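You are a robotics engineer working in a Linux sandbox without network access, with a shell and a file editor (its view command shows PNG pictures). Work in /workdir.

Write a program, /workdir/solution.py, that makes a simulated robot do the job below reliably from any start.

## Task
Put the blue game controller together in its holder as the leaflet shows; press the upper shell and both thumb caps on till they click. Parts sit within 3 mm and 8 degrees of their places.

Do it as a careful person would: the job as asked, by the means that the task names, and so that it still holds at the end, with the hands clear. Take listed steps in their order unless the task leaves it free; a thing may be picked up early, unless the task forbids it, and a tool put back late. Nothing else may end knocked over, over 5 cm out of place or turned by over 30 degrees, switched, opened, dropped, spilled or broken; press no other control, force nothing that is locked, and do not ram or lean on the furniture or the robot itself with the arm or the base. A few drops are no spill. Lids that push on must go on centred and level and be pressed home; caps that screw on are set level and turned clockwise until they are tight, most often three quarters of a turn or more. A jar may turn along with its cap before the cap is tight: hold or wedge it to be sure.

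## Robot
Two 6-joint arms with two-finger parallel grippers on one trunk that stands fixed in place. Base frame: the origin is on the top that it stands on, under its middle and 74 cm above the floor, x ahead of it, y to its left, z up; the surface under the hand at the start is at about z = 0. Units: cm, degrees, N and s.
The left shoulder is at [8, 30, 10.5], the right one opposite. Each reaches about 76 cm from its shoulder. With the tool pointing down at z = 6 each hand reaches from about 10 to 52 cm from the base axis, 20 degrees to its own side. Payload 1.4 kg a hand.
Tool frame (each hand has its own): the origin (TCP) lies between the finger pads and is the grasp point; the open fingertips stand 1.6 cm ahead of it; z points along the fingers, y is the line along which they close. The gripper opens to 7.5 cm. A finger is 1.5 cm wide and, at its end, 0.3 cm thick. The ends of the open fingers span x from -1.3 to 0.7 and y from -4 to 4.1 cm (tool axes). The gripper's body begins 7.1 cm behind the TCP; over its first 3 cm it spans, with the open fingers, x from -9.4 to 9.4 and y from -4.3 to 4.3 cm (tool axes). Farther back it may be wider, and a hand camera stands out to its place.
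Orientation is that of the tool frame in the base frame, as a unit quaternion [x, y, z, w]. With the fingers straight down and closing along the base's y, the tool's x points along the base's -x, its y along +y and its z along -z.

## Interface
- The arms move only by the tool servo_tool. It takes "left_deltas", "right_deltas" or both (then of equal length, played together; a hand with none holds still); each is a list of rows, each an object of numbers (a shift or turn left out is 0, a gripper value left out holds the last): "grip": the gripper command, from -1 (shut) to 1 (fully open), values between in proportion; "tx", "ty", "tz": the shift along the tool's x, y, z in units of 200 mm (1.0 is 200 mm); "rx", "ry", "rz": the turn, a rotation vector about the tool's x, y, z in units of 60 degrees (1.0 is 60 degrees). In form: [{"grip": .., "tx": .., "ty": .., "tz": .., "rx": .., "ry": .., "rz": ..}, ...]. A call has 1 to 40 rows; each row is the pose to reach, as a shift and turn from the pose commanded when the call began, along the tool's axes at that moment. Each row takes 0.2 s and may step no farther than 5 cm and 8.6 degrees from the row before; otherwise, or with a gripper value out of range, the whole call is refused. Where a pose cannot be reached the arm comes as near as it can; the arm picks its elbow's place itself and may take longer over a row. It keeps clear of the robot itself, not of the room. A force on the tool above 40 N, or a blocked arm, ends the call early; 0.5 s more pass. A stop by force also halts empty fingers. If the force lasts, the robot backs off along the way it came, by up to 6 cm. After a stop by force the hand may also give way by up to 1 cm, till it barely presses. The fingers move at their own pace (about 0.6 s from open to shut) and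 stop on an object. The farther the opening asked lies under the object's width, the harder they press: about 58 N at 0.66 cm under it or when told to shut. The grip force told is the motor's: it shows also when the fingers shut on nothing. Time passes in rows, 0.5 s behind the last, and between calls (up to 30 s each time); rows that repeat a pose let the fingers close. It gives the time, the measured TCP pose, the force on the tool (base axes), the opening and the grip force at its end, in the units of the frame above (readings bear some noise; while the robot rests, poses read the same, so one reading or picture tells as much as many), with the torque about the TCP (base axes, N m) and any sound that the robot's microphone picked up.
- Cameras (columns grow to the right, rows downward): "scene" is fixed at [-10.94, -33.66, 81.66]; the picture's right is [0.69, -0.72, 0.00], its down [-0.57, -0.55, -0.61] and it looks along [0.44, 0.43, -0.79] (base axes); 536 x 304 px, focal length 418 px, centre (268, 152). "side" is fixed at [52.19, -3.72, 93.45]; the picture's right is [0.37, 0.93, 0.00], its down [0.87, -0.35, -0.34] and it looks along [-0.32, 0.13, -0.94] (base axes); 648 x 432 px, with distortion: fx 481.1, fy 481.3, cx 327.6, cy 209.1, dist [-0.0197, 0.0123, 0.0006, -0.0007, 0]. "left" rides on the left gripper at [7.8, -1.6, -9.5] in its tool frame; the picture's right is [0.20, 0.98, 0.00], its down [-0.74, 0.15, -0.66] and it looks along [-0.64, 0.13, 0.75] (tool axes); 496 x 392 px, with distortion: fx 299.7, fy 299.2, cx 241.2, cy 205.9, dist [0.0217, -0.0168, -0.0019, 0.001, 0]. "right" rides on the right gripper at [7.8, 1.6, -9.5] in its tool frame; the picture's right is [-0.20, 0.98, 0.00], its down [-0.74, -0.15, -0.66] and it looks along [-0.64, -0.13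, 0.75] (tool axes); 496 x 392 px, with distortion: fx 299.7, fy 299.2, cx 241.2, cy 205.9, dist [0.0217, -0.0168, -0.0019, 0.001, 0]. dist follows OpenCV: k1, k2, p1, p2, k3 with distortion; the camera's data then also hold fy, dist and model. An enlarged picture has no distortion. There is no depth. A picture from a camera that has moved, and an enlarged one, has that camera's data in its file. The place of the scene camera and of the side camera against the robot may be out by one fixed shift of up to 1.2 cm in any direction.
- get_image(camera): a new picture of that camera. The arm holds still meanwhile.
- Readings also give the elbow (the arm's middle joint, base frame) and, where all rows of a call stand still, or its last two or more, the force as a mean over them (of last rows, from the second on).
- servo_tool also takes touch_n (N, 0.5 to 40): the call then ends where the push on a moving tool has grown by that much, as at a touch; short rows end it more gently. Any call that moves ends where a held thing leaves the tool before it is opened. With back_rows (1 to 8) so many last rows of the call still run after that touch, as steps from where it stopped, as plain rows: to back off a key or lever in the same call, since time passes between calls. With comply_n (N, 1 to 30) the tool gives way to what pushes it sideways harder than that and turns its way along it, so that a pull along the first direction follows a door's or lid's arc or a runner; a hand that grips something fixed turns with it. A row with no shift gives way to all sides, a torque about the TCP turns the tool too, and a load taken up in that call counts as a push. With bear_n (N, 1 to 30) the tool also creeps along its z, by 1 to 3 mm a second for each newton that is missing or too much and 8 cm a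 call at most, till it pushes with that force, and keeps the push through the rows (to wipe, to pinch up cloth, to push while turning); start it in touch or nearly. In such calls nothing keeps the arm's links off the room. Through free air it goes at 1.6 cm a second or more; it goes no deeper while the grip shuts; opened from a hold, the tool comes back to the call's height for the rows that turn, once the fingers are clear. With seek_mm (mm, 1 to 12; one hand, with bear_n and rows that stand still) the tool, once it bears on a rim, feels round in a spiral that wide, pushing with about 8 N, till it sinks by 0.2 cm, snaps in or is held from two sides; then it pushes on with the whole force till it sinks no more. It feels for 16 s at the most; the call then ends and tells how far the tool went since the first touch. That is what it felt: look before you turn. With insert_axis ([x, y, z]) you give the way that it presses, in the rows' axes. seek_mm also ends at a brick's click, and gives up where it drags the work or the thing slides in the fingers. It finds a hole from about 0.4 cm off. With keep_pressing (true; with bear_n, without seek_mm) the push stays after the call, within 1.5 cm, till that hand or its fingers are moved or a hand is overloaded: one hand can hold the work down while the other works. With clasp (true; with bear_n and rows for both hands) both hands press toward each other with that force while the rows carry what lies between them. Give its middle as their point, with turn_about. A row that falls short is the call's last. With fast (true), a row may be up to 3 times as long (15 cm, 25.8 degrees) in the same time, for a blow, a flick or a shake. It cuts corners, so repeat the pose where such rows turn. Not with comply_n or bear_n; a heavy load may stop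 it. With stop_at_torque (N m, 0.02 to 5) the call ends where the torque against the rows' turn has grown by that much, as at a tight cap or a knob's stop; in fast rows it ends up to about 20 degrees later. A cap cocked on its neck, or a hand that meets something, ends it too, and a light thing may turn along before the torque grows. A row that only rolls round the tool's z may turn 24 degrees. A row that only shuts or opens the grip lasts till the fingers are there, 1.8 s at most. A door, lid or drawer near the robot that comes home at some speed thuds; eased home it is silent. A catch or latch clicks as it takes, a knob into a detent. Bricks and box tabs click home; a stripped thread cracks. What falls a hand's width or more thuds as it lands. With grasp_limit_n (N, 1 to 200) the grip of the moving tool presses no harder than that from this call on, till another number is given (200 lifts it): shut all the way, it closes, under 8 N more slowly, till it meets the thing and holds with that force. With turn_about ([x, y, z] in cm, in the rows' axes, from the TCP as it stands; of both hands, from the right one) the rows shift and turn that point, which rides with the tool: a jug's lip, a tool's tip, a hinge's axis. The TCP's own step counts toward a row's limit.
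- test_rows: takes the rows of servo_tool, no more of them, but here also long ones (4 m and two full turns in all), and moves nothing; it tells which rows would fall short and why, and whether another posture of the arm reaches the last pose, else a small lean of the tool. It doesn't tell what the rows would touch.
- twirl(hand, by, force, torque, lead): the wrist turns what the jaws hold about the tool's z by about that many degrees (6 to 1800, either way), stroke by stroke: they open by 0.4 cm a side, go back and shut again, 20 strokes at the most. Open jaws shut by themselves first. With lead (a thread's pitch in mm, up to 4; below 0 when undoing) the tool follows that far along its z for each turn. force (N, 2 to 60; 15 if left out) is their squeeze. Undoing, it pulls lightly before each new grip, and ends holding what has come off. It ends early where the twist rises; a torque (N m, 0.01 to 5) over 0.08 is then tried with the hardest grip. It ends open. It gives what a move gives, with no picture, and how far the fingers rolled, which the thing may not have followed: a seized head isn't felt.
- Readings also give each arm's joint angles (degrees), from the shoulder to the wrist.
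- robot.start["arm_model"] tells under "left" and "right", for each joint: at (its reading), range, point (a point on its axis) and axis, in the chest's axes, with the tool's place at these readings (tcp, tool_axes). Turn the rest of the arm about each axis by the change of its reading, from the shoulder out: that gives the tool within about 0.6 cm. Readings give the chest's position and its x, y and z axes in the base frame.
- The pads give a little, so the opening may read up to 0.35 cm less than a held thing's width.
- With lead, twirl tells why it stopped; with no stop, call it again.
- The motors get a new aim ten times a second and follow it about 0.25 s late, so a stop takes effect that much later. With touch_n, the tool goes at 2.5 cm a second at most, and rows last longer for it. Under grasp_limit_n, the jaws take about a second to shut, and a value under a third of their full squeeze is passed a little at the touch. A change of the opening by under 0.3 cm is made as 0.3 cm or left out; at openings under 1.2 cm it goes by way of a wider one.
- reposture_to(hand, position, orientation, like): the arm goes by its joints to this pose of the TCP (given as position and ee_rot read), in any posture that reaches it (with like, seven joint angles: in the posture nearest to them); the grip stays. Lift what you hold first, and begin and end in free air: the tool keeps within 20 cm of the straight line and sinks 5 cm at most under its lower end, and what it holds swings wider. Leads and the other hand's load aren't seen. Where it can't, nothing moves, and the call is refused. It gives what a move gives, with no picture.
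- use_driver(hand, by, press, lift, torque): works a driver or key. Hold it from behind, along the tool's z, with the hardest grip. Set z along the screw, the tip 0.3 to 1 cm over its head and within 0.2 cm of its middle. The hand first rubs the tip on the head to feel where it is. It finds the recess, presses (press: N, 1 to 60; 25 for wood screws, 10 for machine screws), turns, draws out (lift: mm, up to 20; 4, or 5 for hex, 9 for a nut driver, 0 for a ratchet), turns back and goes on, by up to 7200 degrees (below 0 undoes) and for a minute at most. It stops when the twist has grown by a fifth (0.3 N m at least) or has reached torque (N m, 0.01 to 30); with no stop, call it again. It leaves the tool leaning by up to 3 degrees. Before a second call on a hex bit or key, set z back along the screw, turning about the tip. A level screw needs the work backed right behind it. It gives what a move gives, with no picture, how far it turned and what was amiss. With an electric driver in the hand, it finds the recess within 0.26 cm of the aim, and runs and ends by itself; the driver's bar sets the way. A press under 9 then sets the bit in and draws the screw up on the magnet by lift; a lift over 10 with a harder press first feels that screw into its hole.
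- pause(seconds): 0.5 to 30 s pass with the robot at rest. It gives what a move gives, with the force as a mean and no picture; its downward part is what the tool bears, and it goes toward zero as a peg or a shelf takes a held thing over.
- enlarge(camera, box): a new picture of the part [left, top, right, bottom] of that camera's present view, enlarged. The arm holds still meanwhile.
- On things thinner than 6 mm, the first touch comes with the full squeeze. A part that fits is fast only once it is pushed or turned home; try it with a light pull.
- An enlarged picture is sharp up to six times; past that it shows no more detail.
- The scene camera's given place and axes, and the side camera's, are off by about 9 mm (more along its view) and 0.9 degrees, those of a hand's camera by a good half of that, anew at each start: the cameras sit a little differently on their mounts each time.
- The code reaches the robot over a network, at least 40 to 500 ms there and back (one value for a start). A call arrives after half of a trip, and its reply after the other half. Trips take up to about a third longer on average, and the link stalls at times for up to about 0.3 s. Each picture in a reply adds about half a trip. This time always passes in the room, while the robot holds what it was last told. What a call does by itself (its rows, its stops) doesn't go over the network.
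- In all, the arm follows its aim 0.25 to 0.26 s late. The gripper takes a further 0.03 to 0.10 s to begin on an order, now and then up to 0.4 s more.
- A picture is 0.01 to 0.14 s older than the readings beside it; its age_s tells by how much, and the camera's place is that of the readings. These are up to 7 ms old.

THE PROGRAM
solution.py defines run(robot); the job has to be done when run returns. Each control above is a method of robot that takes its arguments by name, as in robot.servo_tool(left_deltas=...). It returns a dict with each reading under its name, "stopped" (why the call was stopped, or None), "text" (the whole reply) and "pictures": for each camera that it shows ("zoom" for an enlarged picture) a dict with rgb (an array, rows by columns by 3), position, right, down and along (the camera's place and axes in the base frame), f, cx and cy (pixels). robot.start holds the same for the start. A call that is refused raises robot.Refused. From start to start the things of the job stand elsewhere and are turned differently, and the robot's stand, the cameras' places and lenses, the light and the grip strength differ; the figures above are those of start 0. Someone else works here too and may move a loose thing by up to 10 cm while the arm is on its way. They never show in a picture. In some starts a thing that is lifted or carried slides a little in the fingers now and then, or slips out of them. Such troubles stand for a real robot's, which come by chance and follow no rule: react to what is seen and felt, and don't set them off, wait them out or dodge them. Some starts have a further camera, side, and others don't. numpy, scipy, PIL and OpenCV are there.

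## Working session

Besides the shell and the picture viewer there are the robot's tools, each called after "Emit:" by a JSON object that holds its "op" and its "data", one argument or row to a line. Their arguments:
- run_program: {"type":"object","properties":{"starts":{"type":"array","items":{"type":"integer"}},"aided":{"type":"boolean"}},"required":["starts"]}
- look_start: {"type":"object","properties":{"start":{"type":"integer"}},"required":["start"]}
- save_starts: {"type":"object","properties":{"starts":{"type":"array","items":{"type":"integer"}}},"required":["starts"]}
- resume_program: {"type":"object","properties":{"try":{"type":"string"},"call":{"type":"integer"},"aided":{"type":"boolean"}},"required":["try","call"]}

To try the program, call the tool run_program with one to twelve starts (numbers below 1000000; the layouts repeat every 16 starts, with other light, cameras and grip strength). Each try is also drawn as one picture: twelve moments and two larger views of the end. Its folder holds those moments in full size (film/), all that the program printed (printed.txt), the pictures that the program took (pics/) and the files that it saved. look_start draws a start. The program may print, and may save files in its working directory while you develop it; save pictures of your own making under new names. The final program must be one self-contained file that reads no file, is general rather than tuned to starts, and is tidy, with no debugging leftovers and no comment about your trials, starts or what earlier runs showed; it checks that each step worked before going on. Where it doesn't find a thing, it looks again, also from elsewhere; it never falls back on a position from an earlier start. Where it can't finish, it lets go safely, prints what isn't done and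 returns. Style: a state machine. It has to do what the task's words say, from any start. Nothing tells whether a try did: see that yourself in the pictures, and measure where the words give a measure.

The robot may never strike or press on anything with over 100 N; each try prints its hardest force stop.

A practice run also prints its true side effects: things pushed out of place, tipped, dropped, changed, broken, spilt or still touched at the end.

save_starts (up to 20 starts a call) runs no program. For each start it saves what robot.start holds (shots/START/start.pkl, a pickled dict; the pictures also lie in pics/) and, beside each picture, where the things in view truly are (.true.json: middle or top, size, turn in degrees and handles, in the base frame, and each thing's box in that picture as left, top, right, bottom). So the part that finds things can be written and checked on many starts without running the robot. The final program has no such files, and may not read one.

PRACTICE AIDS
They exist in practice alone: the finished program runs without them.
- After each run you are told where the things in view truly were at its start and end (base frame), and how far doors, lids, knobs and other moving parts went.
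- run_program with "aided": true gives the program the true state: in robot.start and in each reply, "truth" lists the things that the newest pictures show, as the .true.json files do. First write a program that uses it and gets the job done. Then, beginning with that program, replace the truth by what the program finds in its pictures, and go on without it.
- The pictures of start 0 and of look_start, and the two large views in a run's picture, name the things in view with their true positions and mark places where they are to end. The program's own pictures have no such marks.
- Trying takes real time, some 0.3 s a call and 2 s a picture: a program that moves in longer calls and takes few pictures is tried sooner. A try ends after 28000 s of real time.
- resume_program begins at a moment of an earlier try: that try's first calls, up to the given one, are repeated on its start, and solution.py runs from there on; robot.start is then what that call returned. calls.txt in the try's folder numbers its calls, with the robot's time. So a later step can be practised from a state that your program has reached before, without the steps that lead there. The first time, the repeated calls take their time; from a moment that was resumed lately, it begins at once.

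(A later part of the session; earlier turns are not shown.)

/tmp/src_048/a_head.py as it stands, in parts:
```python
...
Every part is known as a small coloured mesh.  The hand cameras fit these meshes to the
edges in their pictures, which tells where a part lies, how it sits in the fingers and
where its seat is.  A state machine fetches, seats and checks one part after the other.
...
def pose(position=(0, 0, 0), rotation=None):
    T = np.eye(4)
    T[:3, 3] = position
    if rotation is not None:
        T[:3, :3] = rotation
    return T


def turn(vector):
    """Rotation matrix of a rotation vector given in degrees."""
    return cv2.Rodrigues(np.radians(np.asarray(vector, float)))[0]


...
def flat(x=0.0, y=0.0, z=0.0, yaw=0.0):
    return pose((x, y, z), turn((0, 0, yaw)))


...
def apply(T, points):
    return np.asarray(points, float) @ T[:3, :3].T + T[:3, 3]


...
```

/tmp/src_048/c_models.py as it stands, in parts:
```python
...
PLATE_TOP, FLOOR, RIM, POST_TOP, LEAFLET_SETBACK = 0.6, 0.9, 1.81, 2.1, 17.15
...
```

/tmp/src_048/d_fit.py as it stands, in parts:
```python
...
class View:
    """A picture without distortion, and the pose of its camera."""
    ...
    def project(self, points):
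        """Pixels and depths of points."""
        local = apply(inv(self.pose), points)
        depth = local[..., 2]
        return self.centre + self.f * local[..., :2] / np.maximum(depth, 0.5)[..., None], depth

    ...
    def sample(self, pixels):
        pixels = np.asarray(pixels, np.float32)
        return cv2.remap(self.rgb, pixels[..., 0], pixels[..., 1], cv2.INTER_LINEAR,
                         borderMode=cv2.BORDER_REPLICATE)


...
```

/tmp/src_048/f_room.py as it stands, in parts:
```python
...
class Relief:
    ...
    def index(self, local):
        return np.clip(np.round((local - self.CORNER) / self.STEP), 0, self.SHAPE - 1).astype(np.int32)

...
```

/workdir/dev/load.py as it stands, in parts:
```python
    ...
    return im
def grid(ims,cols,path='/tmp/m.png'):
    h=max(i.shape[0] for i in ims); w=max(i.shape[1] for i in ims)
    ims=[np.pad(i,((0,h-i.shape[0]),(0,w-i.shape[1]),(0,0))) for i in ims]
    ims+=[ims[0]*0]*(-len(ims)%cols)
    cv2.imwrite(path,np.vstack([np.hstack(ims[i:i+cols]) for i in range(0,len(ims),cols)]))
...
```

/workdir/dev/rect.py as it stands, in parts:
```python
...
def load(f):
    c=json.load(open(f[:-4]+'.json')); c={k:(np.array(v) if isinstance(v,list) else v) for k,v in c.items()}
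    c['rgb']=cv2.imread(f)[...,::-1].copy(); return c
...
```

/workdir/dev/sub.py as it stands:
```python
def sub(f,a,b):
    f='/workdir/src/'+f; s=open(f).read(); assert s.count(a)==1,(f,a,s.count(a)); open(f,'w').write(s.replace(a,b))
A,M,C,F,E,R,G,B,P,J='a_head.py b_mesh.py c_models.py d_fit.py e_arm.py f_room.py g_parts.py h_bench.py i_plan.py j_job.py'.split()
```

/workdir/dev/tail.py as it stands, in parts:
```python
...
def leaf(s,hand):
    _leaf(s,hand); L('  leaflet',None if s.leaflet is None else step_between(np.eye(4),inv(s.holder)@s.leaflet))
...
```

```bash
cd /workdir && cat src/i_plan.py src/b_mesh.py src/c_models.py; awk 'length>120{c[FILENAME]++} END{for(f in c) print f, c[f]}' src/*.py
```

```text
# ---------------------------------------------------------------- planning a move

HOVER, RAKE_WAY, TIPPED = 5.5, 9.0, 40
LEANS = (0, 15, -15, 27, -30, 36, 43)
SETTING_DOWN = [DOWN @ pose(rotation=turn((0, -lean, 0))) for lean in range(min(LEANS), max(LEANS) + 1)]


class Move:
    """One handling of a part that lies at `source`.  `grasp` is the tool's pose in the part's frame.

    The part goes to its seat, unless it has a `spot` on the table to be set down at, turned as in
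    `rest`, or is only raked along the table by `pull`.
    """

    def __init__(self, cost, hand, part, hold, grasp, source, opening):
        self.cost, self.hand, self.part, self.hold = cost, hand, part, hold
        self.grasp, self.source, self.opening = grasp, source, opening
        self.rest, self.spot, self.pull = part.upright[0], None, None

    def at_hand(self):
        """Whether the hand already stands over the part as this move needs it."""
        offset = inv(self.source @ self.grasp) @ self.hand.pose
        return norm(offset[:2, 3]) < 3.5 and angle_between(np.eye(4), offset) < 20


class Planner:
    """Chooses how to bring a part to its seat: at once, or by way of a free spot on the table."""

    def __init__(self, bench, part):
        self.bench, self.part = bench, part
        self.rooms = {hand: bench.room(hand, part) for hand in (bench.left, bench.right)}
        free = bench.room(bench.left)
        self.seating = {hold: free.cost(bench.holder @ part.seat @ hold.tool(), hold.width + 1, 2.0)
                        for hold in part.holds}
        self.things = bench.things(part)

    def priced(self, move):
        tool, middle = move.source @ move.grasp, apply(move.source, [self.part.middle])
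        eye = apply(tool, move.hand.mount[:3, 3])
        move.cost += self.rooms[move.hand].cost(tool, move.opening, HOVER) + self.part.misgiving(tool)
        move.cost += 15 * any(thing.gaps(middle) > 0.3 and thing.hides(eye, middle, 0.2) for thing in self.things)
        shutting = [(x, side * width / 2, FINGER_TIP) for x in (0.7, -0.44) for side in (1, -1)
                    for width in np.arange(move.hold.width + 0.2, move.opening, 0.2)]
        move.cost += 30 * any(self.bench.relief.gaps(apply(tool, np.reshape(shutting, (-1, 3)))) < 0)
        move.cost -= min(1 + 1.5 * self.part.approaches, 8) * move.at_hand()
        return move

    def picks(self, hand, sources, hold, lean=0.0, cant=0.0, extra=0.0):
        """The feasible moves that take the part from some poses with a given hold."""
        grasp, moves = hold.tool(lean, cant), []
        for T in sources:
            for slack, risk in ((1.6, 0.0), (0.9, 3.0)):
                opening = min(max(hold.width, 0.8) + slack, FULL_OPENING)
                moves.append(self.priced(Move(extra + risk, hand, self.part, hold, grasp, T, opening)))
                if moves[-1].cost < extra + 3:
                    break
        return [move for move in moves if move.cost < np.inf]

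    def direct(self, source):
        """The best move from a pose to the seat, or None."""
        holds = [hold for hold in self.part.holds if self.seating[hold] < np.inf]
        if self.part.round:
            holds = sorted(holds, key=self.seating.get)[:1]
        sources = self.part.turned(source)
        moves = [move for hold in holds for move in self.picks(self.bench.left, sources, hold, extra=self.seating[hold])]
        return min(moves, key=lambda move: move.cost, default=None)

    def liftings(self, source):
        """Moves that lift the part as it is from a pose."""
        part, moves = self.part, []
        holds = part.holds[:1] if part.round else part.holds + part.spare_holds
        for lean, cant in itertools.chain(zip(LEANS, itertools.repeat(0)), itertools.product((15, -15, 32), (14, -14))):
            awkward = (lean / 18) ** 2 + abs(cant) / 3
            if sum(move.cost < awkward for move in moves) > 1:
                continue
            for hand, hold in itertools.product(self.rooms, holds):
                if not cant or hold.width < 2.3 and not part.broad:
                    offside = norm(hold.middle) / 4 * (hold not in part.holds) + (hold.width < 0.6)
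                    moves += self.picks(hand, part.turned(source), hold, lean, cant, awkward + offside)
        return moves

    def tipped_picks(self, source, hold, lean, rotation, extra):
        """Moves of either hand that take the tipped part and set it down so turned."""
        rest = self.part.resting(rotation)
        moves = [move for hand in self.rooms for move in self.picks(hand, [source], hold, lean, extra=extra)]
        for move in moves:
            move.rest = raised(rest, max(0.25 - lowest_tip(rest @ move.grasp, 0), 0))
        return moves

    def rightings(self, source):
        """Moves that take the tipped part leaning one way, and set it down leaning the other."""
        moves, aim = [], max(tilt_of(source) - 72, 12)
        for hold, lean in itertools.product(self.part.tipped_holds(source), LEANS):
            held = inv(hold.tool(lean))
            way = min((T @ held for T in SETTING_DOWN), key=lambda T: -T[2, 2])
            if tilt_of(way) < tilt_of(source) - 30:
                moves += self.tipped_picks(source, hold, lean, way[:3, :3], max(tilt_of(way) - aim, 0) / 1.5 + (lean / 30) ** 2)
        return moves

    def tipped_moves(self):
        """Moves that right the part or, where there is little room for that, bring it into the open as it lies."""
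        part, source = self.part, self.part.pose
        holds = part.tipped_holds(source) + part.tipped_holds(source, endwise=True)
        moves = [move for hold, lean in itertools.product(holds, LEANS)
                 for move in self.tipped_picks(source, hold, lean, source[:3, :3], 9 + (lean / 18) ** 2)]
        return moves if self.bench.over_holder(apply(source, part.middle), 1.0) else moves + self.rightings(source)

    def rakings(self):
        """Moves that reach behind the part and draw it to where it is easier to lift."""
        part, moves = self.part, []
        elbow_room = self.bench.elbow_room(part, ~self.bench.taken, True)
        for hand, yaw, lean, offside in itertools.product(self.rooms, range(0, 360, 10), (15, 27, 36, 43), (0, 0.7, -0.7)):
            behind = turn((0, 0, yaw))[:, 0]
            middle = apply(flat(yaw=yaw), ((part.outline @ behind).max() + 1.0, offside, 0))
            hold, pull = Hold(yaw, 1.5, 0.35, middle[:2]), -RAKE_WAY * part.pose[:3, :3] @ behind
            way = [apply(pose(share * pull) @ part.pose, part.outline) for share in (0.5, 0.75, 1.0)]
            if at_cells(elbow_room, np.vstack(way)).min() > 0:
                cost = 3 + abs(wrap(yaw, 90)) / 15 + 3 * abs(offside)
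                cost += self.rooms[hand].cost(pose(pull) @ part.pose @ hold.tool(lean), hold.width, HOVER)
                moves.append(self.priced(Move(cost, hand, part, hold, hold.tool(lean), part.pose, hold.width)))
                moves[-1].pull = pull
        moves = sorted((move for move in moves if move.cost < np.inf), key=lambda move: move.cost)[:4]
        for move in moves:
            move.cost += min((onward.cost for onward in self.liftings(pose(move.pull) @ part.pose)), default=np.inf)
        return moves

    def spots(self, move, elbow_room):
        """Free places on the table as (awkwardness, x, y), the best first."""
        cells, room = CELLS[::5, ::5], elbow_room[::5, ::5]
        reach = [np.linalg.norm(cells[..., :2] - arm.base, axis=-1) for arm in (move.hand.arm, self.bench.left.arm)]
        way = sum(np.linalg.norm(cells - T[:3, 3], axis=-1) for T in (move.source, self.bench.holder))
        cost = sum(((distance - 30) / 14) ** 2 for distance in reach) + way / 30
        cost += np.maximum(self.part.size[0] / 2 + 3 - room, 0) / 2
        fits = room > self.part.size[1] / 3 + 0.8
        return sorted(zip(cost[fits], *cells[fits].T[:2]))[:60]

    def onward(self, spot):
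        """The best move that takes the part further once it has been set down at a spot, or None."""
        if tilt_of(spot) > TIPPED:
            return min(self.rightings(spot), key=lambda move: move.cost, default=None)
        return self.direct(flat(*apply(spot, self.part.middle)[:2], 0, yaw_of(spot)) @ self.part.upright[0])

    def relay(self, moves, own_place=False):
        """Give one of the moves a free spot, if possible one from which the part is easily taken further."""
        part, best, least = self.part, None, np.inf
        elbow_room = self.bench.elbow_room(part, self.bench.free, own_place)
        for count, (awkward, x, y) in enumerate(self.spots(moves[0], elbow_room)):
            for place in (flat(x, y, 0, yaw) for yaw in range(0, 360, 30)):
                room = at_cells(elbow_room, apply(place @ moves[0].rest, part.outline)).min()
                base = awkward + max(2.5 - room, 0) ** 2 * 2
                if room < 0.8 or base + moves[0].cost > least - 0.5 - 0.3 * count:
                    continue
                cost, k = min((base + move.cost + self.rooms[move.hand].cost(place @ move.rest @ move.grasp, move.opening, HOVER), k)
                              for k, move in enumerate(moves[:4]))
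                if cost < least:
                    onward = self.onward(place @ moves[k].rest)
                    cost += 30 + 2 * self.bench.left.arm.distance(place) if onward is None else onward.cost
                    if cost < least:
                        best, least, spot = moves[k], cost, place @ moves[k].rest
        if best is not None:
            best.spot = spot
        return best

    def choose(self, to_seat):
        """The next move; one that only sets the part down elsewhere, unless it may go `to_seat`."""
        part, tipped = self.part, tilt_of(self.part.pose) > TIPPED
        direct = self.direct(part.pose) if to_seat and not tipped else None
        moves = sorted(self.tipped_moves() if tipped else self.liftings(part.pose), key=lambda move: move.cost)
        least = moves[0].cost if moves else np.inf
        if direct is not None and direct.cost < least + 5:
            return direct
        flat_on_table = self.bench.lies_flat(part, part.pose, 1.6)
        if least > 10 and part.broad and flat_on_table:
            rake = min(self.rakings(), key=lambda move: move.cost, default=None)
            if rake is not None and rake.cost < least:
                return rake
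        return (self.relay(moves, to_seat and flat_on_table) if moves else None) or direct


# ---------------------------------------------------------------- meshes

def circle(radius, x=0.0, y=0.0, corners=20):
    a = np.arange(corners) * 2 * np.pi / corners
    radius *= 1 + (np.pi / corners) ** 2 / 3
    return np.c_[x + radius * np.cos(a), y + radius * np.sin(a)]


def oblong(length, width, x=0.0, y=0.0, radius=0.0):
    """Counter-clockwise outline of a rectangle, with rounded corners if a radius is given."""
    points = []
    for k, (sx, sy) in enumerate(((1, 1), (-1, 1), (-1, -1), (1, -1))):
        for a in np.radians(90 * k + np.linspace(0, 90, 4 if radius else 1)):
            points.append((x + sx * (length / 2 - radius) + radius * np.cos(a),
                           y + sy * (width / 2 - radius) + radius * np.sin(a)))
    return np.array(points)


def cross(length, width, x=0.0, y=0.0):
    a, b = length / 2, width / 2
    quarter = np.array([a - 1j * b, a + 1j * b, b + 1j * b])
    points = np.concatenate([quarter * 1j ** k for k in range(4)])
    return np.c_[x + points.real, y + points.imag]


def inset(outline, by):
    side = np.roll(outline, -1, 0) - outline
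    ahead = np.c_[-side[:, 1], side[:, 0]] / np.linalg.norm(side, axis=1)[:, None]
    behind = np.roll(ahead, 1, 0)
    return outline + by * (ahead + behind) / (1 + (ahead * behind).sum(1))[:, None]


def triangulate(outline):
    """Ear clipping of a counter-clockwise polygon."""
    def area(a, b, c):
        return (b[0] - a[0]) * (c[..., 1] - a[1]) - (b[1] - a[1]) * (c[..., 0] - a[0])

    left, triangles = list(range(len(outline))), []
    while len(left) > 2:
        for k in range(len(left)):
            ear = [left[k - 2], left[k - 1], left[k]]
            a, b, c = outline[ear]
            rest = outline[[i for i in left if i not in ear]]
            inside = (area(a, b, rest) > 0) & (area(b, c, rest) > 0) & (area(c, a, rest) > 0)
            if area(a, b, c) > 0 and not inside.any():
                break
        triangles.append(ear)
        left.remove(ear[1])
    return triangles


SOLID, PIERCED, MOUTH = range(3)


class Mesh:
    """Coloured triangles, and the lines between them that may show as edges.

    A line of sight that passes both mouths of a hole goes on through all pierced faces.
    """

    def __init__(self):
        self.points = np.zeros((0, 3))
        self.faces = np.zeros((0, 3), int)
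        self.colours = np.zeros((0, 3))
        self.kinds = np.zeros(0, int)
        self.lines = np.zeros((0, 2), int)

    def loft(self, colour, *rings, kind=SOLID):
        """Skin rings of (outline, height[, colour from here on]) and close both ends."""
        n = len(rings[0][0])
        here = np.arange(n)
        after = (here + 1) % n
        for k, (outline, height, *paint) in enumerate(rings):
            colour = paint[0] if paint else colour
            first = len(self.points)
            self.points = np.vstack([self.points, np.c_[outline, np.broadcast_to(height, n)]])
            lines = [np.c_[here, after]]
            if k < len(rings) - 1:
                faces = np.vstack([np.c_[here, after, after + n], np.c_[here, after + n, here + n]])
                lines.append(np.c_[here, here + n])
            else:
                faces = np.array(triangulate(outline))
            if k == 0 and len(rings) > 1:
                faces = np.vstack([faces, np.array(triangulate(outline))[:, ::-1]])
            self.faces = np.vstack([self.faces, faces + first])
            self.lines = np.vstack([self.lines, np.vstack(lines) + first])
            self.colours = np.vstack([self.colours, np.tile(colour, (len(faces), 1))])
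            self.kinds = np.r_[self.kinds, np.full(len(faces), kind)]
        return self

    def prism(self, colour, outline, foot, top):
        return self.loft(colour, (outline, foot), (outline, top))

    def patch(self, colour, outline, height, kind=SOLID):
        return self.loft(colour, (outline, height + 0.002), kind=kind)


def joined(placed):
    """One mesh out of several (mesh, pose) pairs."""
    whole = Mesh()
    for mesh, T in placed:
        whole.faces = np.vstack([whole.faces, mesh.faces + len(whole.points)])
        whole.lines = np.vstack([whole.lines, mesh.lines + len(whole.points)])
        whole.colours = np.vstack([whole.colours, mesh.colours])
        whole.kinds = np.r_[whole.kinds, mesh.kinds]
        whole.points = np.vstack([whole.points, apply(T, mesh.points)])
    return whole


# ---------------------------------------------------------------- the things of the job
# The holder's frame lies on the table under the lower shell: x runs along the controller
# to the robot's right, y away from the robot.  A part's frame lies in its underside.

TABLE, BLACK, GREY, WHITE = (85, 125, 100), (42, 42, 44), (165, 165, 165), (205, 205, 200)
BLUE, DEEP_BLUE, ORANGE = (55, 100, 170), (42, 78, 135), (225, 120, 40)

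HALF_OUTLINE = np.array([(3.77, -0.97), (4.07, -2.81), (4.33, -3.53), (4.85, -4.10), (5.56, -4.42), (6.33, -4.44),
                         (7.05, -4.16), (7.59, -3.65), (7.91, -2.97), (7.94, -2.23), (7.46, 0.83), (7.50, 2.36),
                         (7.32, 3.27), (6.85, 3.97), (6.14, 4.45), (5.30, 4.62)])
OUTLINE = np.vstack([HALF_OUTLINE, HALF_OUTLINE[::-1] * (-1, 1)])
PLATE_TOP, FLOOR, RIM, POST_TOP, LEAFLET_SETBACK = 0.6, 0.9, 1.81, 2.1, 17.15


def leaflet_mesh():
    """The leaflet's sheet, which leans back from the middle of its lower edge."""
    return joined([(Mesh().prism(WHITE, oblong(42, 28.6, 0, 14.3), -0.3, 0), pose((0, 0, 0.1), turn((68, 0, 0))))])


def plate_mesh():
    mesh = Mesh().prism((200, 200, 195), oblong(18.92, 12.33, radius=0.77), 0, PLATE_TOP)
    pins = [(0, 5.07), (0, -1.42)]
    for side in (1, -1):
        pins += [(side * 4.49, 5.07), (side * 8.05, -0.06), (side * 6.24, -4.89)]
        for y in (5.4, -5.38):
            mesh.patch((150, 150, 150), circle(0.4, side * 8.7, y, 12), PLATE_TOP)
    for x, y in pins:
        mesh.loft((200, 200, 195), (circle(0.4, x, y, 10), PLATE_TOP), (circle(0.32, x, y, 10), 1.42))
    return mesh


def lower_shell_mesh():
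    inner = inset(OUTLINE, 0.23)
    mesh = Mesh().loft(BLUE, (inset(OUTLINE, 0.045), PLATE_TOP), (OUTLINE, RIM), (inner, RIM), (inner, FLOOR, DEEP_BLUE))
    for side in (1, -1):
        ring, well = circle(1.24, side * 5.92, -2.36), circle(1.033, side * 5.92, -2.36)
        mesh.loft(BLUE, (ring, FLOOR), (ring, 1.515), (well, 1.515), (well, FLOOR + 0.01, DEEP_BLUE))
        mesh.prism(BLUE, oblong(4.37, 0.22, 0, 1.8 + side * 1.67), FLOOR, 1.25)
        mesh.prism(BLUE, oblong(0.22, 2.3, side * 2.6, 1.8), FLOOR, 1.25)
        for y in (0.33, 3.43):
            mesh.prism(BLUE, circle(0.35, side * 3.5, y, 12), FLOOR, POST_TOP)
        mesh.prism(BLUE, circle(0.187, side * 3.5, 3.43, 10), POST_TOP, 2.7)
    return mesh


def motor_mesh(band, weight):
    body = circle(0.99, corners=28)
    mesh = Mesh().loft((60, 70, 70), (body, 0), (body, 0.23, band), (body, 1.47, (115, 150, 135)),
                       (body, 1.73, (170, 170, 175)))
    return mesh.prism((150, 110, 25), circle(weight, corners=28), 1.885, 2.3)


def battery_mesh():
    mesh = Mesh().prism(WHITE, oblong(4.8, 3.02, radius=0.185), 0, 1.0)
    for y in (1.0, -1.0):
        mesh.patch(ORANGE, oblong(4.2, 0.5, 0, y), 1.0)
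    return mesh.patch(ORANGE, circle(0.33, corners=12), 1.0)


def board_mesh():
    mesh = Mesh().prism((30, 85, 45), oblong(12.4, 4.4, radius=0.57), 0, 0.16)
    for outer, inner in ((oblong(2.395, 2.395, 0, -0.8, 0.29), oblong(1.477, 1.477, 0, -0.8, 0.01)),
                         (oblong(5.49, 1.39, 0, 1.448, 0.2), oblong(5.075, 0.98, 0, 1.448, 0.01))):
        mesh.loft(GREY, (outer, 0.16), (outer, 0.58), (inner, 0.58), (inner, 0.255, (125, 125, 125)))
    for x in (5.0, -5.0):
        box, stick = oblong(1.58, 1.58, x), circle(0.21, x, 0, 10)
        mesh.loft((80, 100, 85), (box, 0.16), (box, 1.067, GREY))
        mesh.prism(BLACK, circle(0.44, x, 0, 12), 1.067, 1.29)
        mesh.loft(WHITE, (stick, 1.29), (stick, 1.95), (circle(0.12, x, 0, 10), 2.09))
    return mesh


def key_row_mesh():
    strip = oblong(5.0, 0.9)
    mesh = Mesh().loft((75, 75, 78), (strip, 0), (strip, 0.52, (50, 50, 52)))
    for x in 1.157 * np.arange(-1.5, 2):
        key, crown = oblong(0.92, 0.835, x, 0, 0.145), oblong(0.6, 0.52, x, 0, 0.08)
        mesh.loft((255, 140, 40), (key, 0.52), (key, 1.48), (crown, 1.7, (220, 120, 38)))
    return mesh


def cross_key_mesh():
    side, disc, arms = (185, 182, 150), circle(1.25, corners=24), cross(2.21, 0.806)
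    mesh = Mesh().prism(side, oblong(1.4, 1.4), 0, 0.3).loft(side, (disc, 0.3), (disc, 0.51, (160, 157, 130)))
    return mesh.loft(side, (arms, 0.51), (arms, 1.51, (175, 172, 142)), (inset(arms, 0.126), 1.7, (190, 187, 155)))


def upper_shell_mesh():
    top, dark = 1.83, (22, 34, 50)
    mesh = Mesh().loft((65, 110, 185), (OUTLINE, 0), (OUTLINE, top), kind=PIERCED)
    for hole in (circle(0.77, 5.0, 1.86), circle(0.77, -5.0, 1.86), cross(2.37, 0.97, 0, 1.07),
                 oblong(4.52, 0.93, 0, 3.295)):
        mesh.patch(dark, hole, top, MOUTH).patch(dark, hole, top - 0.25, MOUTH)
    return mesh


def cap_mesh():
    stem, head, crown = (circle(radius, corners=24) for radius in (0.58, 1.0, 0.88))
    return Mesh().loft(BLACK, (stem, 0), (stem, 1.04), (head, 1.04), (head, 1.565, (50, 50, 52)),
                       (crown, 1.7, (56, 56, 58)))


def finger_mesh(opening):
    """Both fingers in the tool frame: wedges whose straight edge faces the hand camera."""
    mesh = Mesh()
    for side in (1, -1):
        rings = []
        for z, back, thickness in ((-7.5, -6.4, 2.38), (-4.78, -6.4, 2.38), (-2.67, -4.36, 1.47),
                                   (-0.86, -2.86, 0.71), (1.6, -0.44, 0.26)):
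            front, inner = 0.7 - 0.014 * (1.6 - z), 0.054 * (1.6 - z) - 0.05
            middle = side * (opening + thickness + inner) / 2
            rings.append((oblong(front - back, thickness - inner, (front + back) / 2, middle), z))
        mesh.loft(BLACK, *rings)
    return mesh


PLATE, LOWER_SHELL = plate_mesh(), lower_shell_mesh()


src/e_arm.py 2
src/f_room.py 1
src/h_bench.py 4
src/j_job.py 7
src/i_plan.py 4
src/g_parts.py 2
src/c_models.py 1
```

```bash
cd /workdir && ls shots | tr '\n' ' '; ls shots/0 shots/0/pics; ls runs/048_start100/pics | head -12; cat dev/tail.py | head -80
```

```text
0 1 10 11 12 13 14 15 2 3 4 5 6 7 8 9 shots/0:
pics
start.pkl

shots/0/pics:
000_left.json
000_left.png
000_left.true.json
000_right.json
000_right.png
000_right.true.json
000_scene.json
000_scene.png
000_scene.true.json
000_side.json
000_side.png
000_side.true.json
000_left.json
000_left.png
000_right.json
000_right.png
000_scene.json
000_scene.png
000_side.json
000_side.png
001_left.json
001_left.png
002_zoom.json
002_zoom.png


# ======== dev tail: logging, checkpoints
import pickle, time, os, glob, sys
np.set_printoptions(precision=2,suppress=True,linewidth=200)
NAMES={'lower shell':'lower controller shell','red motor':'red rumble motor','yellow motor':'yellow rumble motor','battery':'battery pack','board':'controller board','key row':'orange key row','cross key':'cross key','upper shell':'upper controller shell','left thumb cap':'thumb cap','right thumb cap':'thumb cap'}
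class D: fmax=0; clock=0; n=0; calls=0; t0=time.time(); job=None; state=''; fits=[]; log=open('log.txt','w'); truth={}; stop=None; cpu=0
def L(*a): print(f'[{D.calls} {time.time()-D.t0:.0f}s]',*a,file=D.log,flush=True)
_print=print
def print(*a,**k):
    if 'file' not in k: L('PRINT',*a)
    _print(*a,**k)
def vpack(v): return dict(jpg=cv2.imencode('.png',np.clip(v.rgb,0,255).astype('u1'))[1],f=v.f,centre=v.centre,pose=v.pose.copy())
def shot(tag,views,placed):
    ims=[]
    for v in views:
        im=np.clip(255*(np.maximum(v.rgb,0)/255)**0.8,0,255).astype('u1')[...,::-1].copy()
        for k,(mesh,T) in enumerate(placed[:1]):
            e=Edges(v,mesh,T,list(placed[1:]),spacing=4)
            if len(e):
                e.search(3); g,b=e.match(T,1.2)
                for p,bb in zip(e.pixels,b): im[int(round(p[1])),int(round(p[0]))]=(0,255,0) if bb>0.4 else (0,0,255)
        ims.append(cv2.resize(im,(496,392)))
    D.n+=1; os.makedirs('f',exist_ok=True); name='f/%03d_%s'%(D.n,tag.replace(' ','_')); cv2.imwrite(name+'.jpg',np.hstack(ims)); return name
def mname(mesh):
    for p in D.job.bench.parts:
        if p.mesh is mesh: return p.name
    return 'assembly'
_close_fit=close_fit
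def close_fit(views,mesh,guess,slack,others=(),*a,**k):
    f=_close_fit(views,mesh,guess,slack,others,*a,**k); f.args=(views,mesh,guess,slack,others)
    if sys._getframe(1).f_code.co_name not in ('<genexpr>','<listcomp>','locate','best_fit'): note(f,sys._getframe(1).f_code.co_name)
    return f
def note(f,who,extra=''):
    views,mesh,guess,slack,others=f.args
    name=shot(f'{who}_{mname(mesh)}_{f.score:.2f}',views,[(mesh,f.pose),*others])
    pickle.dump(dict(views=[vpack(v) for v in views],mesh=vars(mesh),guess=guess,slack=slack,others=[(vars(m),T) for m,T in others],pose=f.pose),open(name+'.pkl','wb'))
    L(f'   #{D.n} {who} {mname(mesh)} score {f.score:.2f} n {f.count} at',f.pose[:3,3],f'yaw {yaw_of(f.pose):.1f} tilt {tilt_of(f.pose):.1f} moved',step_between(guess,f.pose),extra)
_locate=Bench.locate
def locate(s,*a,**k):
    f=_locate(s,*a,**k); note(f,'locate',a[0].name); return f
Bench.locate=locate
_leaf=Bench.find_leaflet
def leaf(s,hand):
    _leaf(s,hand); L('  leaflet',None if s.leaflet is None else step_between(np.eye(4),inv(s.holder)@s.leaflet))
Bench.find_leaflet=leaf
_choose=Job.choose_move
def choose(s,part):
    _choose(s,part); m=s.move; t=m.source@m.grasp
    L('  move',m.hand.name,m.part.name,f'cost {m.cost:.1f}',(m.hold.yaw,round(m.hold.width,2),np.round(m.hold.middle,1).tolist()),'open %.1f'%m.opening,'tool yaw %.0f tilt %.0f'%(yaw_of(t@inv(DOWN)),180-tilt_of(t)),'from',m.source[:3,3],'tilt %.0f'%tilt_of(m.source),'spot',None if m.spot is None else (m.spot[:2,3],round(yaw_of(m.spot)),round(tilt_of(m.spot))),'' if m.pull is None else m.pull,'AT' if m.at_hand() else '')
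Job.choose_move=choose
_measure=Job.measure
def measure(s,*a,**k):
    m=_measure(s,*a,**k); L('  miss',m,'F',s.hand.force,'grip',step_between(np.eye(4),s.move.grasp@s.grip),'err',s.hand.error); return m
Job.measure=measure
_reck=reckoned
def reckoned(seen,eye,expected,*a):
    T=_reck(seen,eye,expected,*a)
    if sys._getframe(1).f_code.co_name!='fit_held': L('  reckoned off',seen+T[:3,3]-expected,'shift',T[:3,3])
    return T
def post(s):
    b=s.bench; ims=[]
    for c in b.cameras+[s.hand]: ims.append(cv2.resize(c.look().rgb[...,::-1].astype('u1'),(600,392)))
    for c in b.cameras+[s.hand]: ims.append(cv2.resize(c.look(s.hand.pose[:3,3]-(0,0,2),16).rgb[...,::-1].astype('u1'),(600,392)))
    k=len(ims)//2; cv2.imwrite('post.jpg',np.vstack([np.hstack(ims[:k]),np.hstack(ims[k:])]))
    if s.part and NAMES[s.part.name] in D.truth: t=D.truth[NAMES[s.part.name]]; L('  truth',t['name'],t['centre'],t['yaw'],t['tilt'],t['foot_top_z'],'hand',s.hand.pose[:3,3],s.hand.opening)
    return True
_top=TopView.__init__
def top(s,view,shown):
    _top(s,view,shown); im=np.clip(view.sample(view.project(CELLS)[0]),0,255).astype('u1')[...,::-1]*shown[...,None]; c=np.zeros_like(im); c[shown&s.bare]=(60,90,60)
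    for t,col in dict(warm=(0,140,255),blue=(255,80,0),green=(0,255,0),light=(255,255,255),dark=(255,0,255)).items(): c[shown&s.tints[t]]=col
    D.n+=1; os.makedirs('f',exist_ok=True); cv2.imwrite('f/%03d_top.png'%D.n,np.hstack([im[::-1,::-1],c[::-1,::-1]])); pickle.dump(dict(view=vpack(view),shown=shown),open('f/%03d_top.pkl'%D.n,'wb'))
TopView.__init__=top
class Spy:
    def __init__(s,r): s.r=r; s.start=r.start; s.Refused=r.Refused
    def __getattr__(s,n):
        def call(**k):
            t=time.time(); out=getattr(s.r,n)(**k); D.calls+=1; D.cpu+=time.time()-t
            for t in sorted(out.get('truth',[]) or [],key=lambda t:t['centre'][2]): D.truth[t['name']]=t
            D.fmax=max(D.fmax,out.get('left_ft_force',[0,0,0])[2]); D.clock=out.get('clock',0)
```

```bash
cd /workdir && cat > /tmp/leaf.py <<'E'
import json,cv2,numpy as np,pickle,sys
src=''.join(open('/workdir/src/'+f).read() for f in ('a_head.py','b_mesh.py','c_models.py','d_fit.py'))
exec(src)
ims=[]
for s in range(16):
    st=pickle.load(open(f'/workdir/shots/{s}/start.pkl','rb'))
    tr=json.load(open(f'/workdir/shots/{s}/pics/000_scene.true.json'))
    th=tr if isinstance(tr,list) else tr.get('things',tr)
    sh=[t for t in th if t['name']=='lower controller shell']
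    if not sh:
        for c in ('side','left'):
            try:
                tr=json.load(open(f'/workdir/shots/{s}/pics/000_{c}.true.json')); th=tr if isinstance(tr,list) else tr.get('things',tr)
                sh=sh or [t for t in th if t['name']=='lower controller shell']
            except Exception as e: pass
    c=sh[0].get('centre') or sh[0].get('middle')
    T=flat(c[0],c[1],0,-90)@flat(0,LEAFLET_SETBACK)@pose((0,0,0.1),turn((68,0,0)))
    x,y=np.meshgrid(np.linspace(-21,21,336),np.linspace(28.6,0,229))
    v=View(st['pictures']['scene'])
    im=v.sample(v.project(apply(T,np.stack([x,y,0*x],-1)))[0])
    im=np.ascontiguousarray(np.clip(im*200/np.quantile(im,0.9),0,255).astype('u1')[...,::-1]); cv2.putText(im,str(s),(4,20),0,0.6,(0,0,255),2); ims.append(im)
cv2.imwrite('/tmp/m.png',np.vstack([np.hstack(ims[k:k+4]) for k in range(0,16,4)]))
E
python3 /tmp/leaf.py
```

```text
Traceback (most recent call last):
  File "/tmp/leaf.py", line 16, in <module>
    c=sh[0].get('centre') or sh[0].get('middle')
      ~~^^^
IndexError: list index out of range
```

View /tmp/m.png

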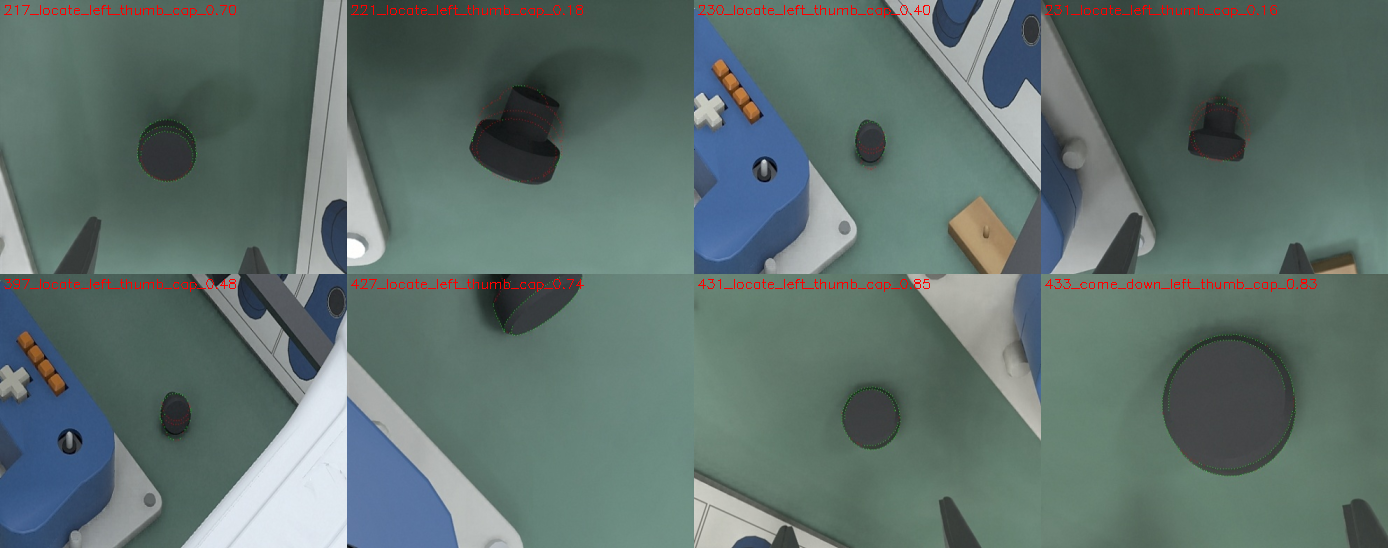

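```bash
cd /workdir && python3 - <<'E'
s=open('/tmp/leaf.py').read()
a=s.index("    sh=[t"); b=s.index("    T=flat")
s=s[:a]+"    c=max((t for t in th if t['name']=='leaflet'),key=lambda t:t['centre'][1])['centre']; c=(c[0]-26.8,c[1])\n"+s[b:]
open('/tmp/leaf.py','w').write(s)
E
python3 /tmp/leaf.py && cp /tmp/m.png /tmp/leaf.png
```

```text
Traceback (most recent call last):
  File "/tmp/leaf.py", line 9, in <module>
    c=max((t for t in th if t['name']=='leaflet'),key=lambda t:t['centre'][1])['centre']; c=(c[0]-26.8,c[1])
      ~~~^^^^^^^^^^^^^^^^^^^^^^^^^^^^^^^^^^^^^^^^^^^^^^^^^^^^^^^^^^^^^^^^^^^^^
ValueError: max() iterable argument is empty
```

View /tmp/leaf.png

```text
The path /tmp/leaf.png does not exist. Please provide a valid path.
```

```bash
cd /workdir && python3 - <<'E'
s=open('/tmp/leaf.py').read()
a=s.index("    tr=json"); b=s.index("    T=flat")
s=s[:a]+"""    import glob
    th=[t for f in glob.glob(f'/workdir/shots/{s}/pics/*.true.json') for tr in [json.load(open(f))] for t in (tr if isinstance(tr,list) else tr['things'])]
    cs=[t['centre'] for t in th if t['name']=='lower controller shell']+[(t['centre'][0]-26.8,t['centre'][1]) for t in th if t['name']=='leaflet' and t['centre'][1]>0]
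    c=cs[0] if cs else (36.8,12)
"""+s[b:]
open('/tmp/leaf.py','w').write(s)
E
python3 /tmp/leaf.py && cp /tmp/m.png /tmp/leaf.png
```

```text
(no output)
```

View /tmp/leaf.png

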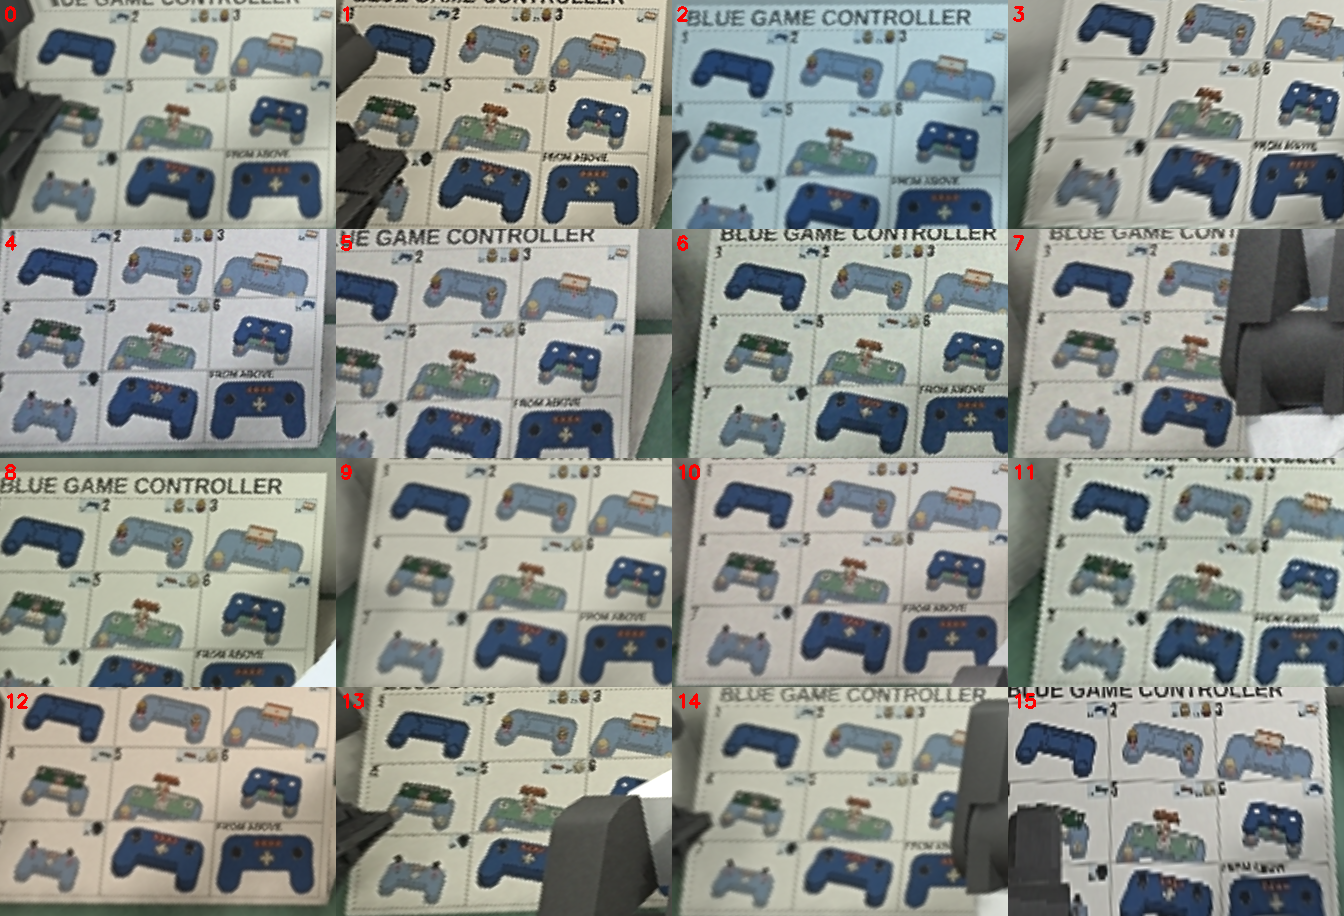

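```bash
cd /workdir; ls -d runs/046*; ./lg 046_start51 'sight_holder|reckoned|miss' 150 | head -70
```

```text
runs/046_start51
[119 107s] == review red motor (t 0)
[122 110s] #1 sight_holder assembly score 0.10 n 853 at [43.69 22.09 0.18] yaw -90.4 tilt 0.7 moved [-0.43 0.03 0.18 0.68 -0.03 -2.85] 
[125 112s] #2 anchor_at_guides assembly score 0.83 n 448 at [36.6 22.19 0.19] yaw -90.8 tilt 0.4 moved [-0.04 -0.07 0.19 0.35 -0.05 -0.23] 
[125 112s] #3 examine lower shell score 0.05 n 1046 at [37.15 22.18 0.78] yaw -90.1 tilt 3.9 moved [ 0.52 -0.08 0.18 -0.6 -3.87 0.48] 
[125 112s] reckoned off [ 0.35 -0.06 0.2 ] shift [-0.01 -0. 0.03]
[125 112s] PRINT lower shell: it has been knocked out of its place
[125 112s] == recover lower shell (t 0)
[131 116s] == plan lower shell (t 0)
[131 116s] == search lower shell (t 0)
[133 117s] #4 sight_holder assembly score 0.78 n 231 at [36.64 22.26 -0.01] yaw -90.5 tilt 0.1 moved [ 0. -0. -0.01 0.08 -0.03 0. ] 
[134 121s] #6 locate red motor score 0.18 n 284 at [47.13 37.55 0.96] yaw -108.1 tilt 96.2 moved [ 0.13 0.09 -0.03 -2.13 -5.86 1.77] left
[134 122s] #7 locate yellow motor score 0.10 n 307 at [45.9 38.32 0.01] yaw -0.0 tilt 0.0 moved [ 0.03 -0. 0.01 0. 0.01 -0. ] left
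[135 126s] #8 locate red motor score 0.17 n 217 at [47.86 7.94 1.68] yaw 175.2 tilt 94.5 moved [-0.72 0.66 0.68 -4.54 0. -4.59] left
[135 126s] #9 locate yellow motor score 0.11 n 238 at [48.19 8.46 0. ] yaw -0.0 tilt 0.0 moved [-0.03 0.11 0. 0. -0. -0. ] left
[138 129s] #11 sight_holder assembly score 0.78 n 226 at [36.65 22.27 0.02] yaw -90.5 tilt 0.0 moved [ 0.02 0.01 0.02 -0.01 0.02 0.03] 
[139 134s] #12 locate lower shell score 0.18 n 865 at [37.93 32.24 1.08] yaw -7.2 tilt 12.0 moved [ 0.21 0.53 -0.62 -2.53 -1.06 0.43] left
[140 140s] #13 locate lower shell score 0.19 n 721 at [37.22 32.54 0.56] yaw 1.2 tilt 0.3 moved [ 0.05 0.11 -0.04 -0.26 0.05 1.18] left
[141 147s] #14 locate lower shell score 0.13 n 544 at [44.45 11.56 2.39] yaw -27.6 tilt 22.4 moved [ 0.24 -0.44 -0.83 -2.32 -0.27 1.69] left
[142 152s] #15 locate lower shell score 0.14 n 534 at [37.85 12.22 1.62] yaw -178.7 tilt 24.1 moved [-0.16 -0.06 -0.07 -9.94 1.93 -3.83] left
[145 156s] #16 sight_holder assembly score 0.81 n 225 at [36.72 22.33 -0.1 ] yaw -90.5 tilt 0.5 moved [-0.09 -0.15 -0.1 -0.48 0.11 0.01] 
[146 160s] #17 locate lower shell score 0.15 n 679 at [45.33 30.42 0.88] yaw 119.0 tilt 1.2 moved [-0.07 -0.05 0.22 0.74 -0.55 -1.09] left
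[147 165s] #18 locate lower shell score 0.21 n 269 at [35.85 31.97 1.7 ] yaw 16.1 tilt 18.0 moved [ 0.17 -0.12 0.03 2.84 3.91 2.69] left
[148 170s] #19 locate lower shell score 0.15 n 692 at [45.95 12.74 3.86] yaw -154.3 tilt 21.3 moved [-0.24 0.12 0.56 -0.27 -1.05 -0.69] left
[149 177s] #20 locate lower shell score 0.15 n 479 at [35.22 7.69 3.26] yaw 52.1 tilt 21.8 moved [ 0.56 -0.52 -0.01 -1.37 1.64 -1.34] left
[152 184s] #21 sight_holder assembly score 0.77 n 169 at [36.8 22.07 0.19] yaw -90.4 tilt 0.4 moved [-0.05 -0.04 0.19 0.31 -0.26 0.19] 
[153 187s] #23 locate red motor score 0.29 n 191 at [24.56 35.49 2.65] yaw -127.5 tilt 87.7 moved [ 0.03 -1.36 1.66 1.48 1.76 2.57] left
[153 188s] #24 locate yellow motor score 0.10 n 315 at [23.75 37.22 0.29] yaw -0.0 tilt 0.0 moved [ 0.04 -0.3 0.29 0.01 -0.01 -0. ] left
[154 193s] #25 locate red motor score 0.17 n 261 at [22.94 36.32 0.76] yaw 152.6 tilt 89.2 moved [-0.3 0.31 -0.23 0.67 -0.39 2.63] left
[154 193s] #26 locate yellow motor score 0.10 n 301 at [23.66 37.27 0.33] yaw -0.0 tilt 0.0 moved [-0.21 -0.29 0.33 0. 0. -0. ] left
[155 197s] #27 locate red motor score 0.12 n 262 at [44.41 31.25 0.06] yaw 0.0 tilt 0.0 moved [-0.02 -0.03 0.06 -0.01 -0. 0. ] left
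[155 197s] #28 locate yellow motor score 0.13 n 239 at [44.48 31.23 0.08] yaw 0.0 tilt 0.0 moved [-0.08 -0.09 0.08 0. 0. 0. ] left
[156 202s] #29 locate red motor score 0.14 n 285 at [50.07 1.6 0.21] yaw -87.6 tilt 96.3 moved [ 0.82 -0.24 -0.79 -0. -6.27 2.3 ] left
[156 202s] #30 locate yellow motor score 0.09 n 281 at [48.12 2.14 0.06] yaw 0.0 tilt 0.0 moved [-0.04 0.15 0.06 -0.01 0. 0. ] left
[160 212s] #34 sight_holder assembly score 0.72 n 80 at [35.07 18.73 -0.52] yaw -90.7 tilt 1.6 moved [ 0.42 0.5 -0.52 -1.53 0.41 -0.12] 
[161 216s] #36 locate lower shell score 0.28 n 463 at [ 51.26 -24.91 0.5 ] yaw 12.6 tilt 1.4 moved [ 0.48 0.32 0.5 1.3 0.36 -2.39] scene
[162 218s] #37 sight_holder assembly score 0.82 n 100 at [38.85 22.9 0.78] yaw -90.0 tilt 0.6 moved [-0.11 -0.3 0.78 0.24 -0.54 0.53] 
[163 220s] #39 locate red motor score 0.16 n 133 at [ -6.54 -13.09 1.04] yaw 177.5 tilt 85.6 moved [ 0.24 0.04 0.04 4.34 -0.77 7.74] side
[163 220s] #40 locate yellow motor score 0.09 n 158 at [ -6.73 -13.8 0.02] yaw 0.0 tilt 0.0 moved [-0.3 -0.02 0.02 0. 0. 0. ] side
[164 224s] #41 locate red motor score 0.52 n 130 at [19.1 31.21 2.25] yaw -35.5 tilt 178.6 moved [-0.01 0.02 -0.05 1.33 -0.43 -0. ] side
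[164 224s] #42 locate yellow motor score 0.73 n 163 at [19.1 31.67 -0.28] yaw 0.0 tilt 0.0 moved [ 0.01 0.13 -0.28 0.04 -0.01 0. ] side
[170 237s] #45 sight_holder assembly score 0.72 n 200 at [36.01 22.29 -0.79] yaw -90.7 tilt 0.9 moved [ 0.45 -0.39 -0.79 0.37 0.87 -0.13] 
[171 241s] SAYS ['left hand out of reach, approached as far as the arm can: row 5 (row 5: joint 4 at its end (1 is at the shoulder); short by 2.0 cm a
[172 242s] SAYS ['left hand out of reach, approached as far as the arm can: row 1 (row 1: joint 4 at its end (1 is at the shoulder); short by 2.2 cm a
[173 243s] #48 sight_holder assembly score 0.76 n 149 at [36.68 22.16 0.27] yaw -90.7 tilt 0.3 moved [-0.23 0.11 0.27 -0.2 -0.23 -0.19] 
[179 254s] #53 sight_holder assembly score 0.83 n 119 at [37.21 21.66 0.18] yaw -90.3 tilt 0.6 moved [ 0.09 -0.26 0.18 0.37 -0.5 0.28] 
[180 259s] SAYS ['left hand out of reach, approached as far as the arm can: row 7 (row 7: joint 4 at its end (1 is at the shoulder); short by 1.4 cm a
[181 260s] SAYS ['left hand out of reach, approached as far as the arm can: row 1 (row 1: joint 4 at its end (1 is at the shoulder); short by 1.3 cm a
[185 266s] #58 sight_holder assembly score 0.72 n 118 at [37.96 22.58 0.05] yaw -91.1 tilt 0.8 moved [-0.25 -0.18 0.05 -0.4 0.67 -0.56] 
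[191 278s] #62 locate lower shell score 0.22 n 582 at [ 49.15 -26.77 0.29] yaw 76.6 tilt 4.7 moved [-0.08 0.23 0.29 1.33 4.47 1.63] right
[196 287s] #64 sight_holder assembly score 0.80 n 209 at [37.34 21.53 -0.26] yaw -90.0 tilt 1.1 moved [-0. -0.18 -0.26 0.68 0.85 0.57] 
[208 314s] #72 locate lower shell score 0.23 n 900 at [ 49. -24.75 0.3 ] yaw -90.2 tilt 2.0 moved [-0.42 0.08 0.3 -1.89 -0.66 -0.23] right
[209 316s] #74 sight_holder assembly score 0.42 n 81 at [36.65 21.75 0.04] yaw -89.7 tilt 0.6 moved [-0.18 -0.33 0.04 0.65 0.05 0.81] 
[210 319s] #76 locate lower shell score 0.14 n 560 at [43.81 -8.93 -0.25] yaw 136.4 tilt 0.5 moved [ 0.68 -0.22 -0.25 0.24 0.49 1.42] scene
[211 323s] #77 locate lower shell score 0.25 n 628 at [ 45.22 -23.9 0.39] yaw 76.3 tilt 1.1 moved [-0.32 -0.14 0.39 0.06 -1.06 1.27] scene
[212 325s] #78 sight_holder assembly score 0.86 n 98 at [36.59 22.13 0.26] yaw -90.6 tilt 0.1 moved [-0.04 -0.13 0.26 -0.02 -0.14 -0.09] 
[213 328s] #80 locate lower shell score 0.20 n 602 at [ 48.54 -22.86 0.35] yaw -93.5 tilt 0.4 moved [-0.01 -0.28 0.35 -0.08 -0.41 3.98] side
[213 328s] == plan lower shell (t 0)
[213 329s] move left battery cost 0.1 (90, 4.8, [0.0, 0.0]) open 6.4 tool yaw 51 tilt 0 from [22.95 37.87 0. ] tilt 0 spot (array([27.5, 45. ]), -90, 
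[213 329s] == approach lower shell (t 0)
[218 335s] #81 locate battery score 0.84 n 357 at [22.64 37.32 0.01] yaw 141.1 tilt 0.1 moved [-0.01 0.02 0.01 -0.01 0.11 6.11] left
[219 336s] move left battery cost -2.4 (90, 4.8, [0.0, 0.0]) open 6.4 tool yaw 51 tilt 0 from [22.8 37.6 -0. ] tilt 0 spot (array([27.5, 45. ]), -90, 
[220 336s] == come_down lower shell (t 0)
[222 337s] #83 come_down battery score 0.74 n 610 at [22.87 37.57 0.01] yaw -39.1 tilt 0.3 moved [ 0.07 -0.03 0.01 0.09 -0.28 -0.17] 
[224 338s] #84 come_down battery score 0.72 n 599 at [22.84 37.58 -0.04] yaw -39.2 tilt 0.2 moved [-0.01 0.03 -0.04 -0.13 0.17 -0.1 ] 
[226 339s] #85 come_down battery score 0.71 n 602 at [22.84 37.63 0.02] yaw -39.1 tilt 0.2 moved [-0.01 0.04 0.02 -0.23 -0.05 0.06] 
[228 340s] == grasp lower shell (t 383)
[230 342s] #86 fit_held battery score 0.71 n 549 at [22.83 37.63 0.02] yaw -38.6 tilt 0.4 moved [-0.01 -0.01 0.02 0.41 0.35 0.41] 
[231 343s] == set_aside lower shell (t 386)
[235 346s] #88 fit_held battery score 0.70 n 548 at [27.45 45.09 5.56] yaw -90.0 tilt 0.2 moved [-0.01 0. 0.02 0.15 -0.23 0.08] 
[241 350s] == plan lower shell (t 396)
```

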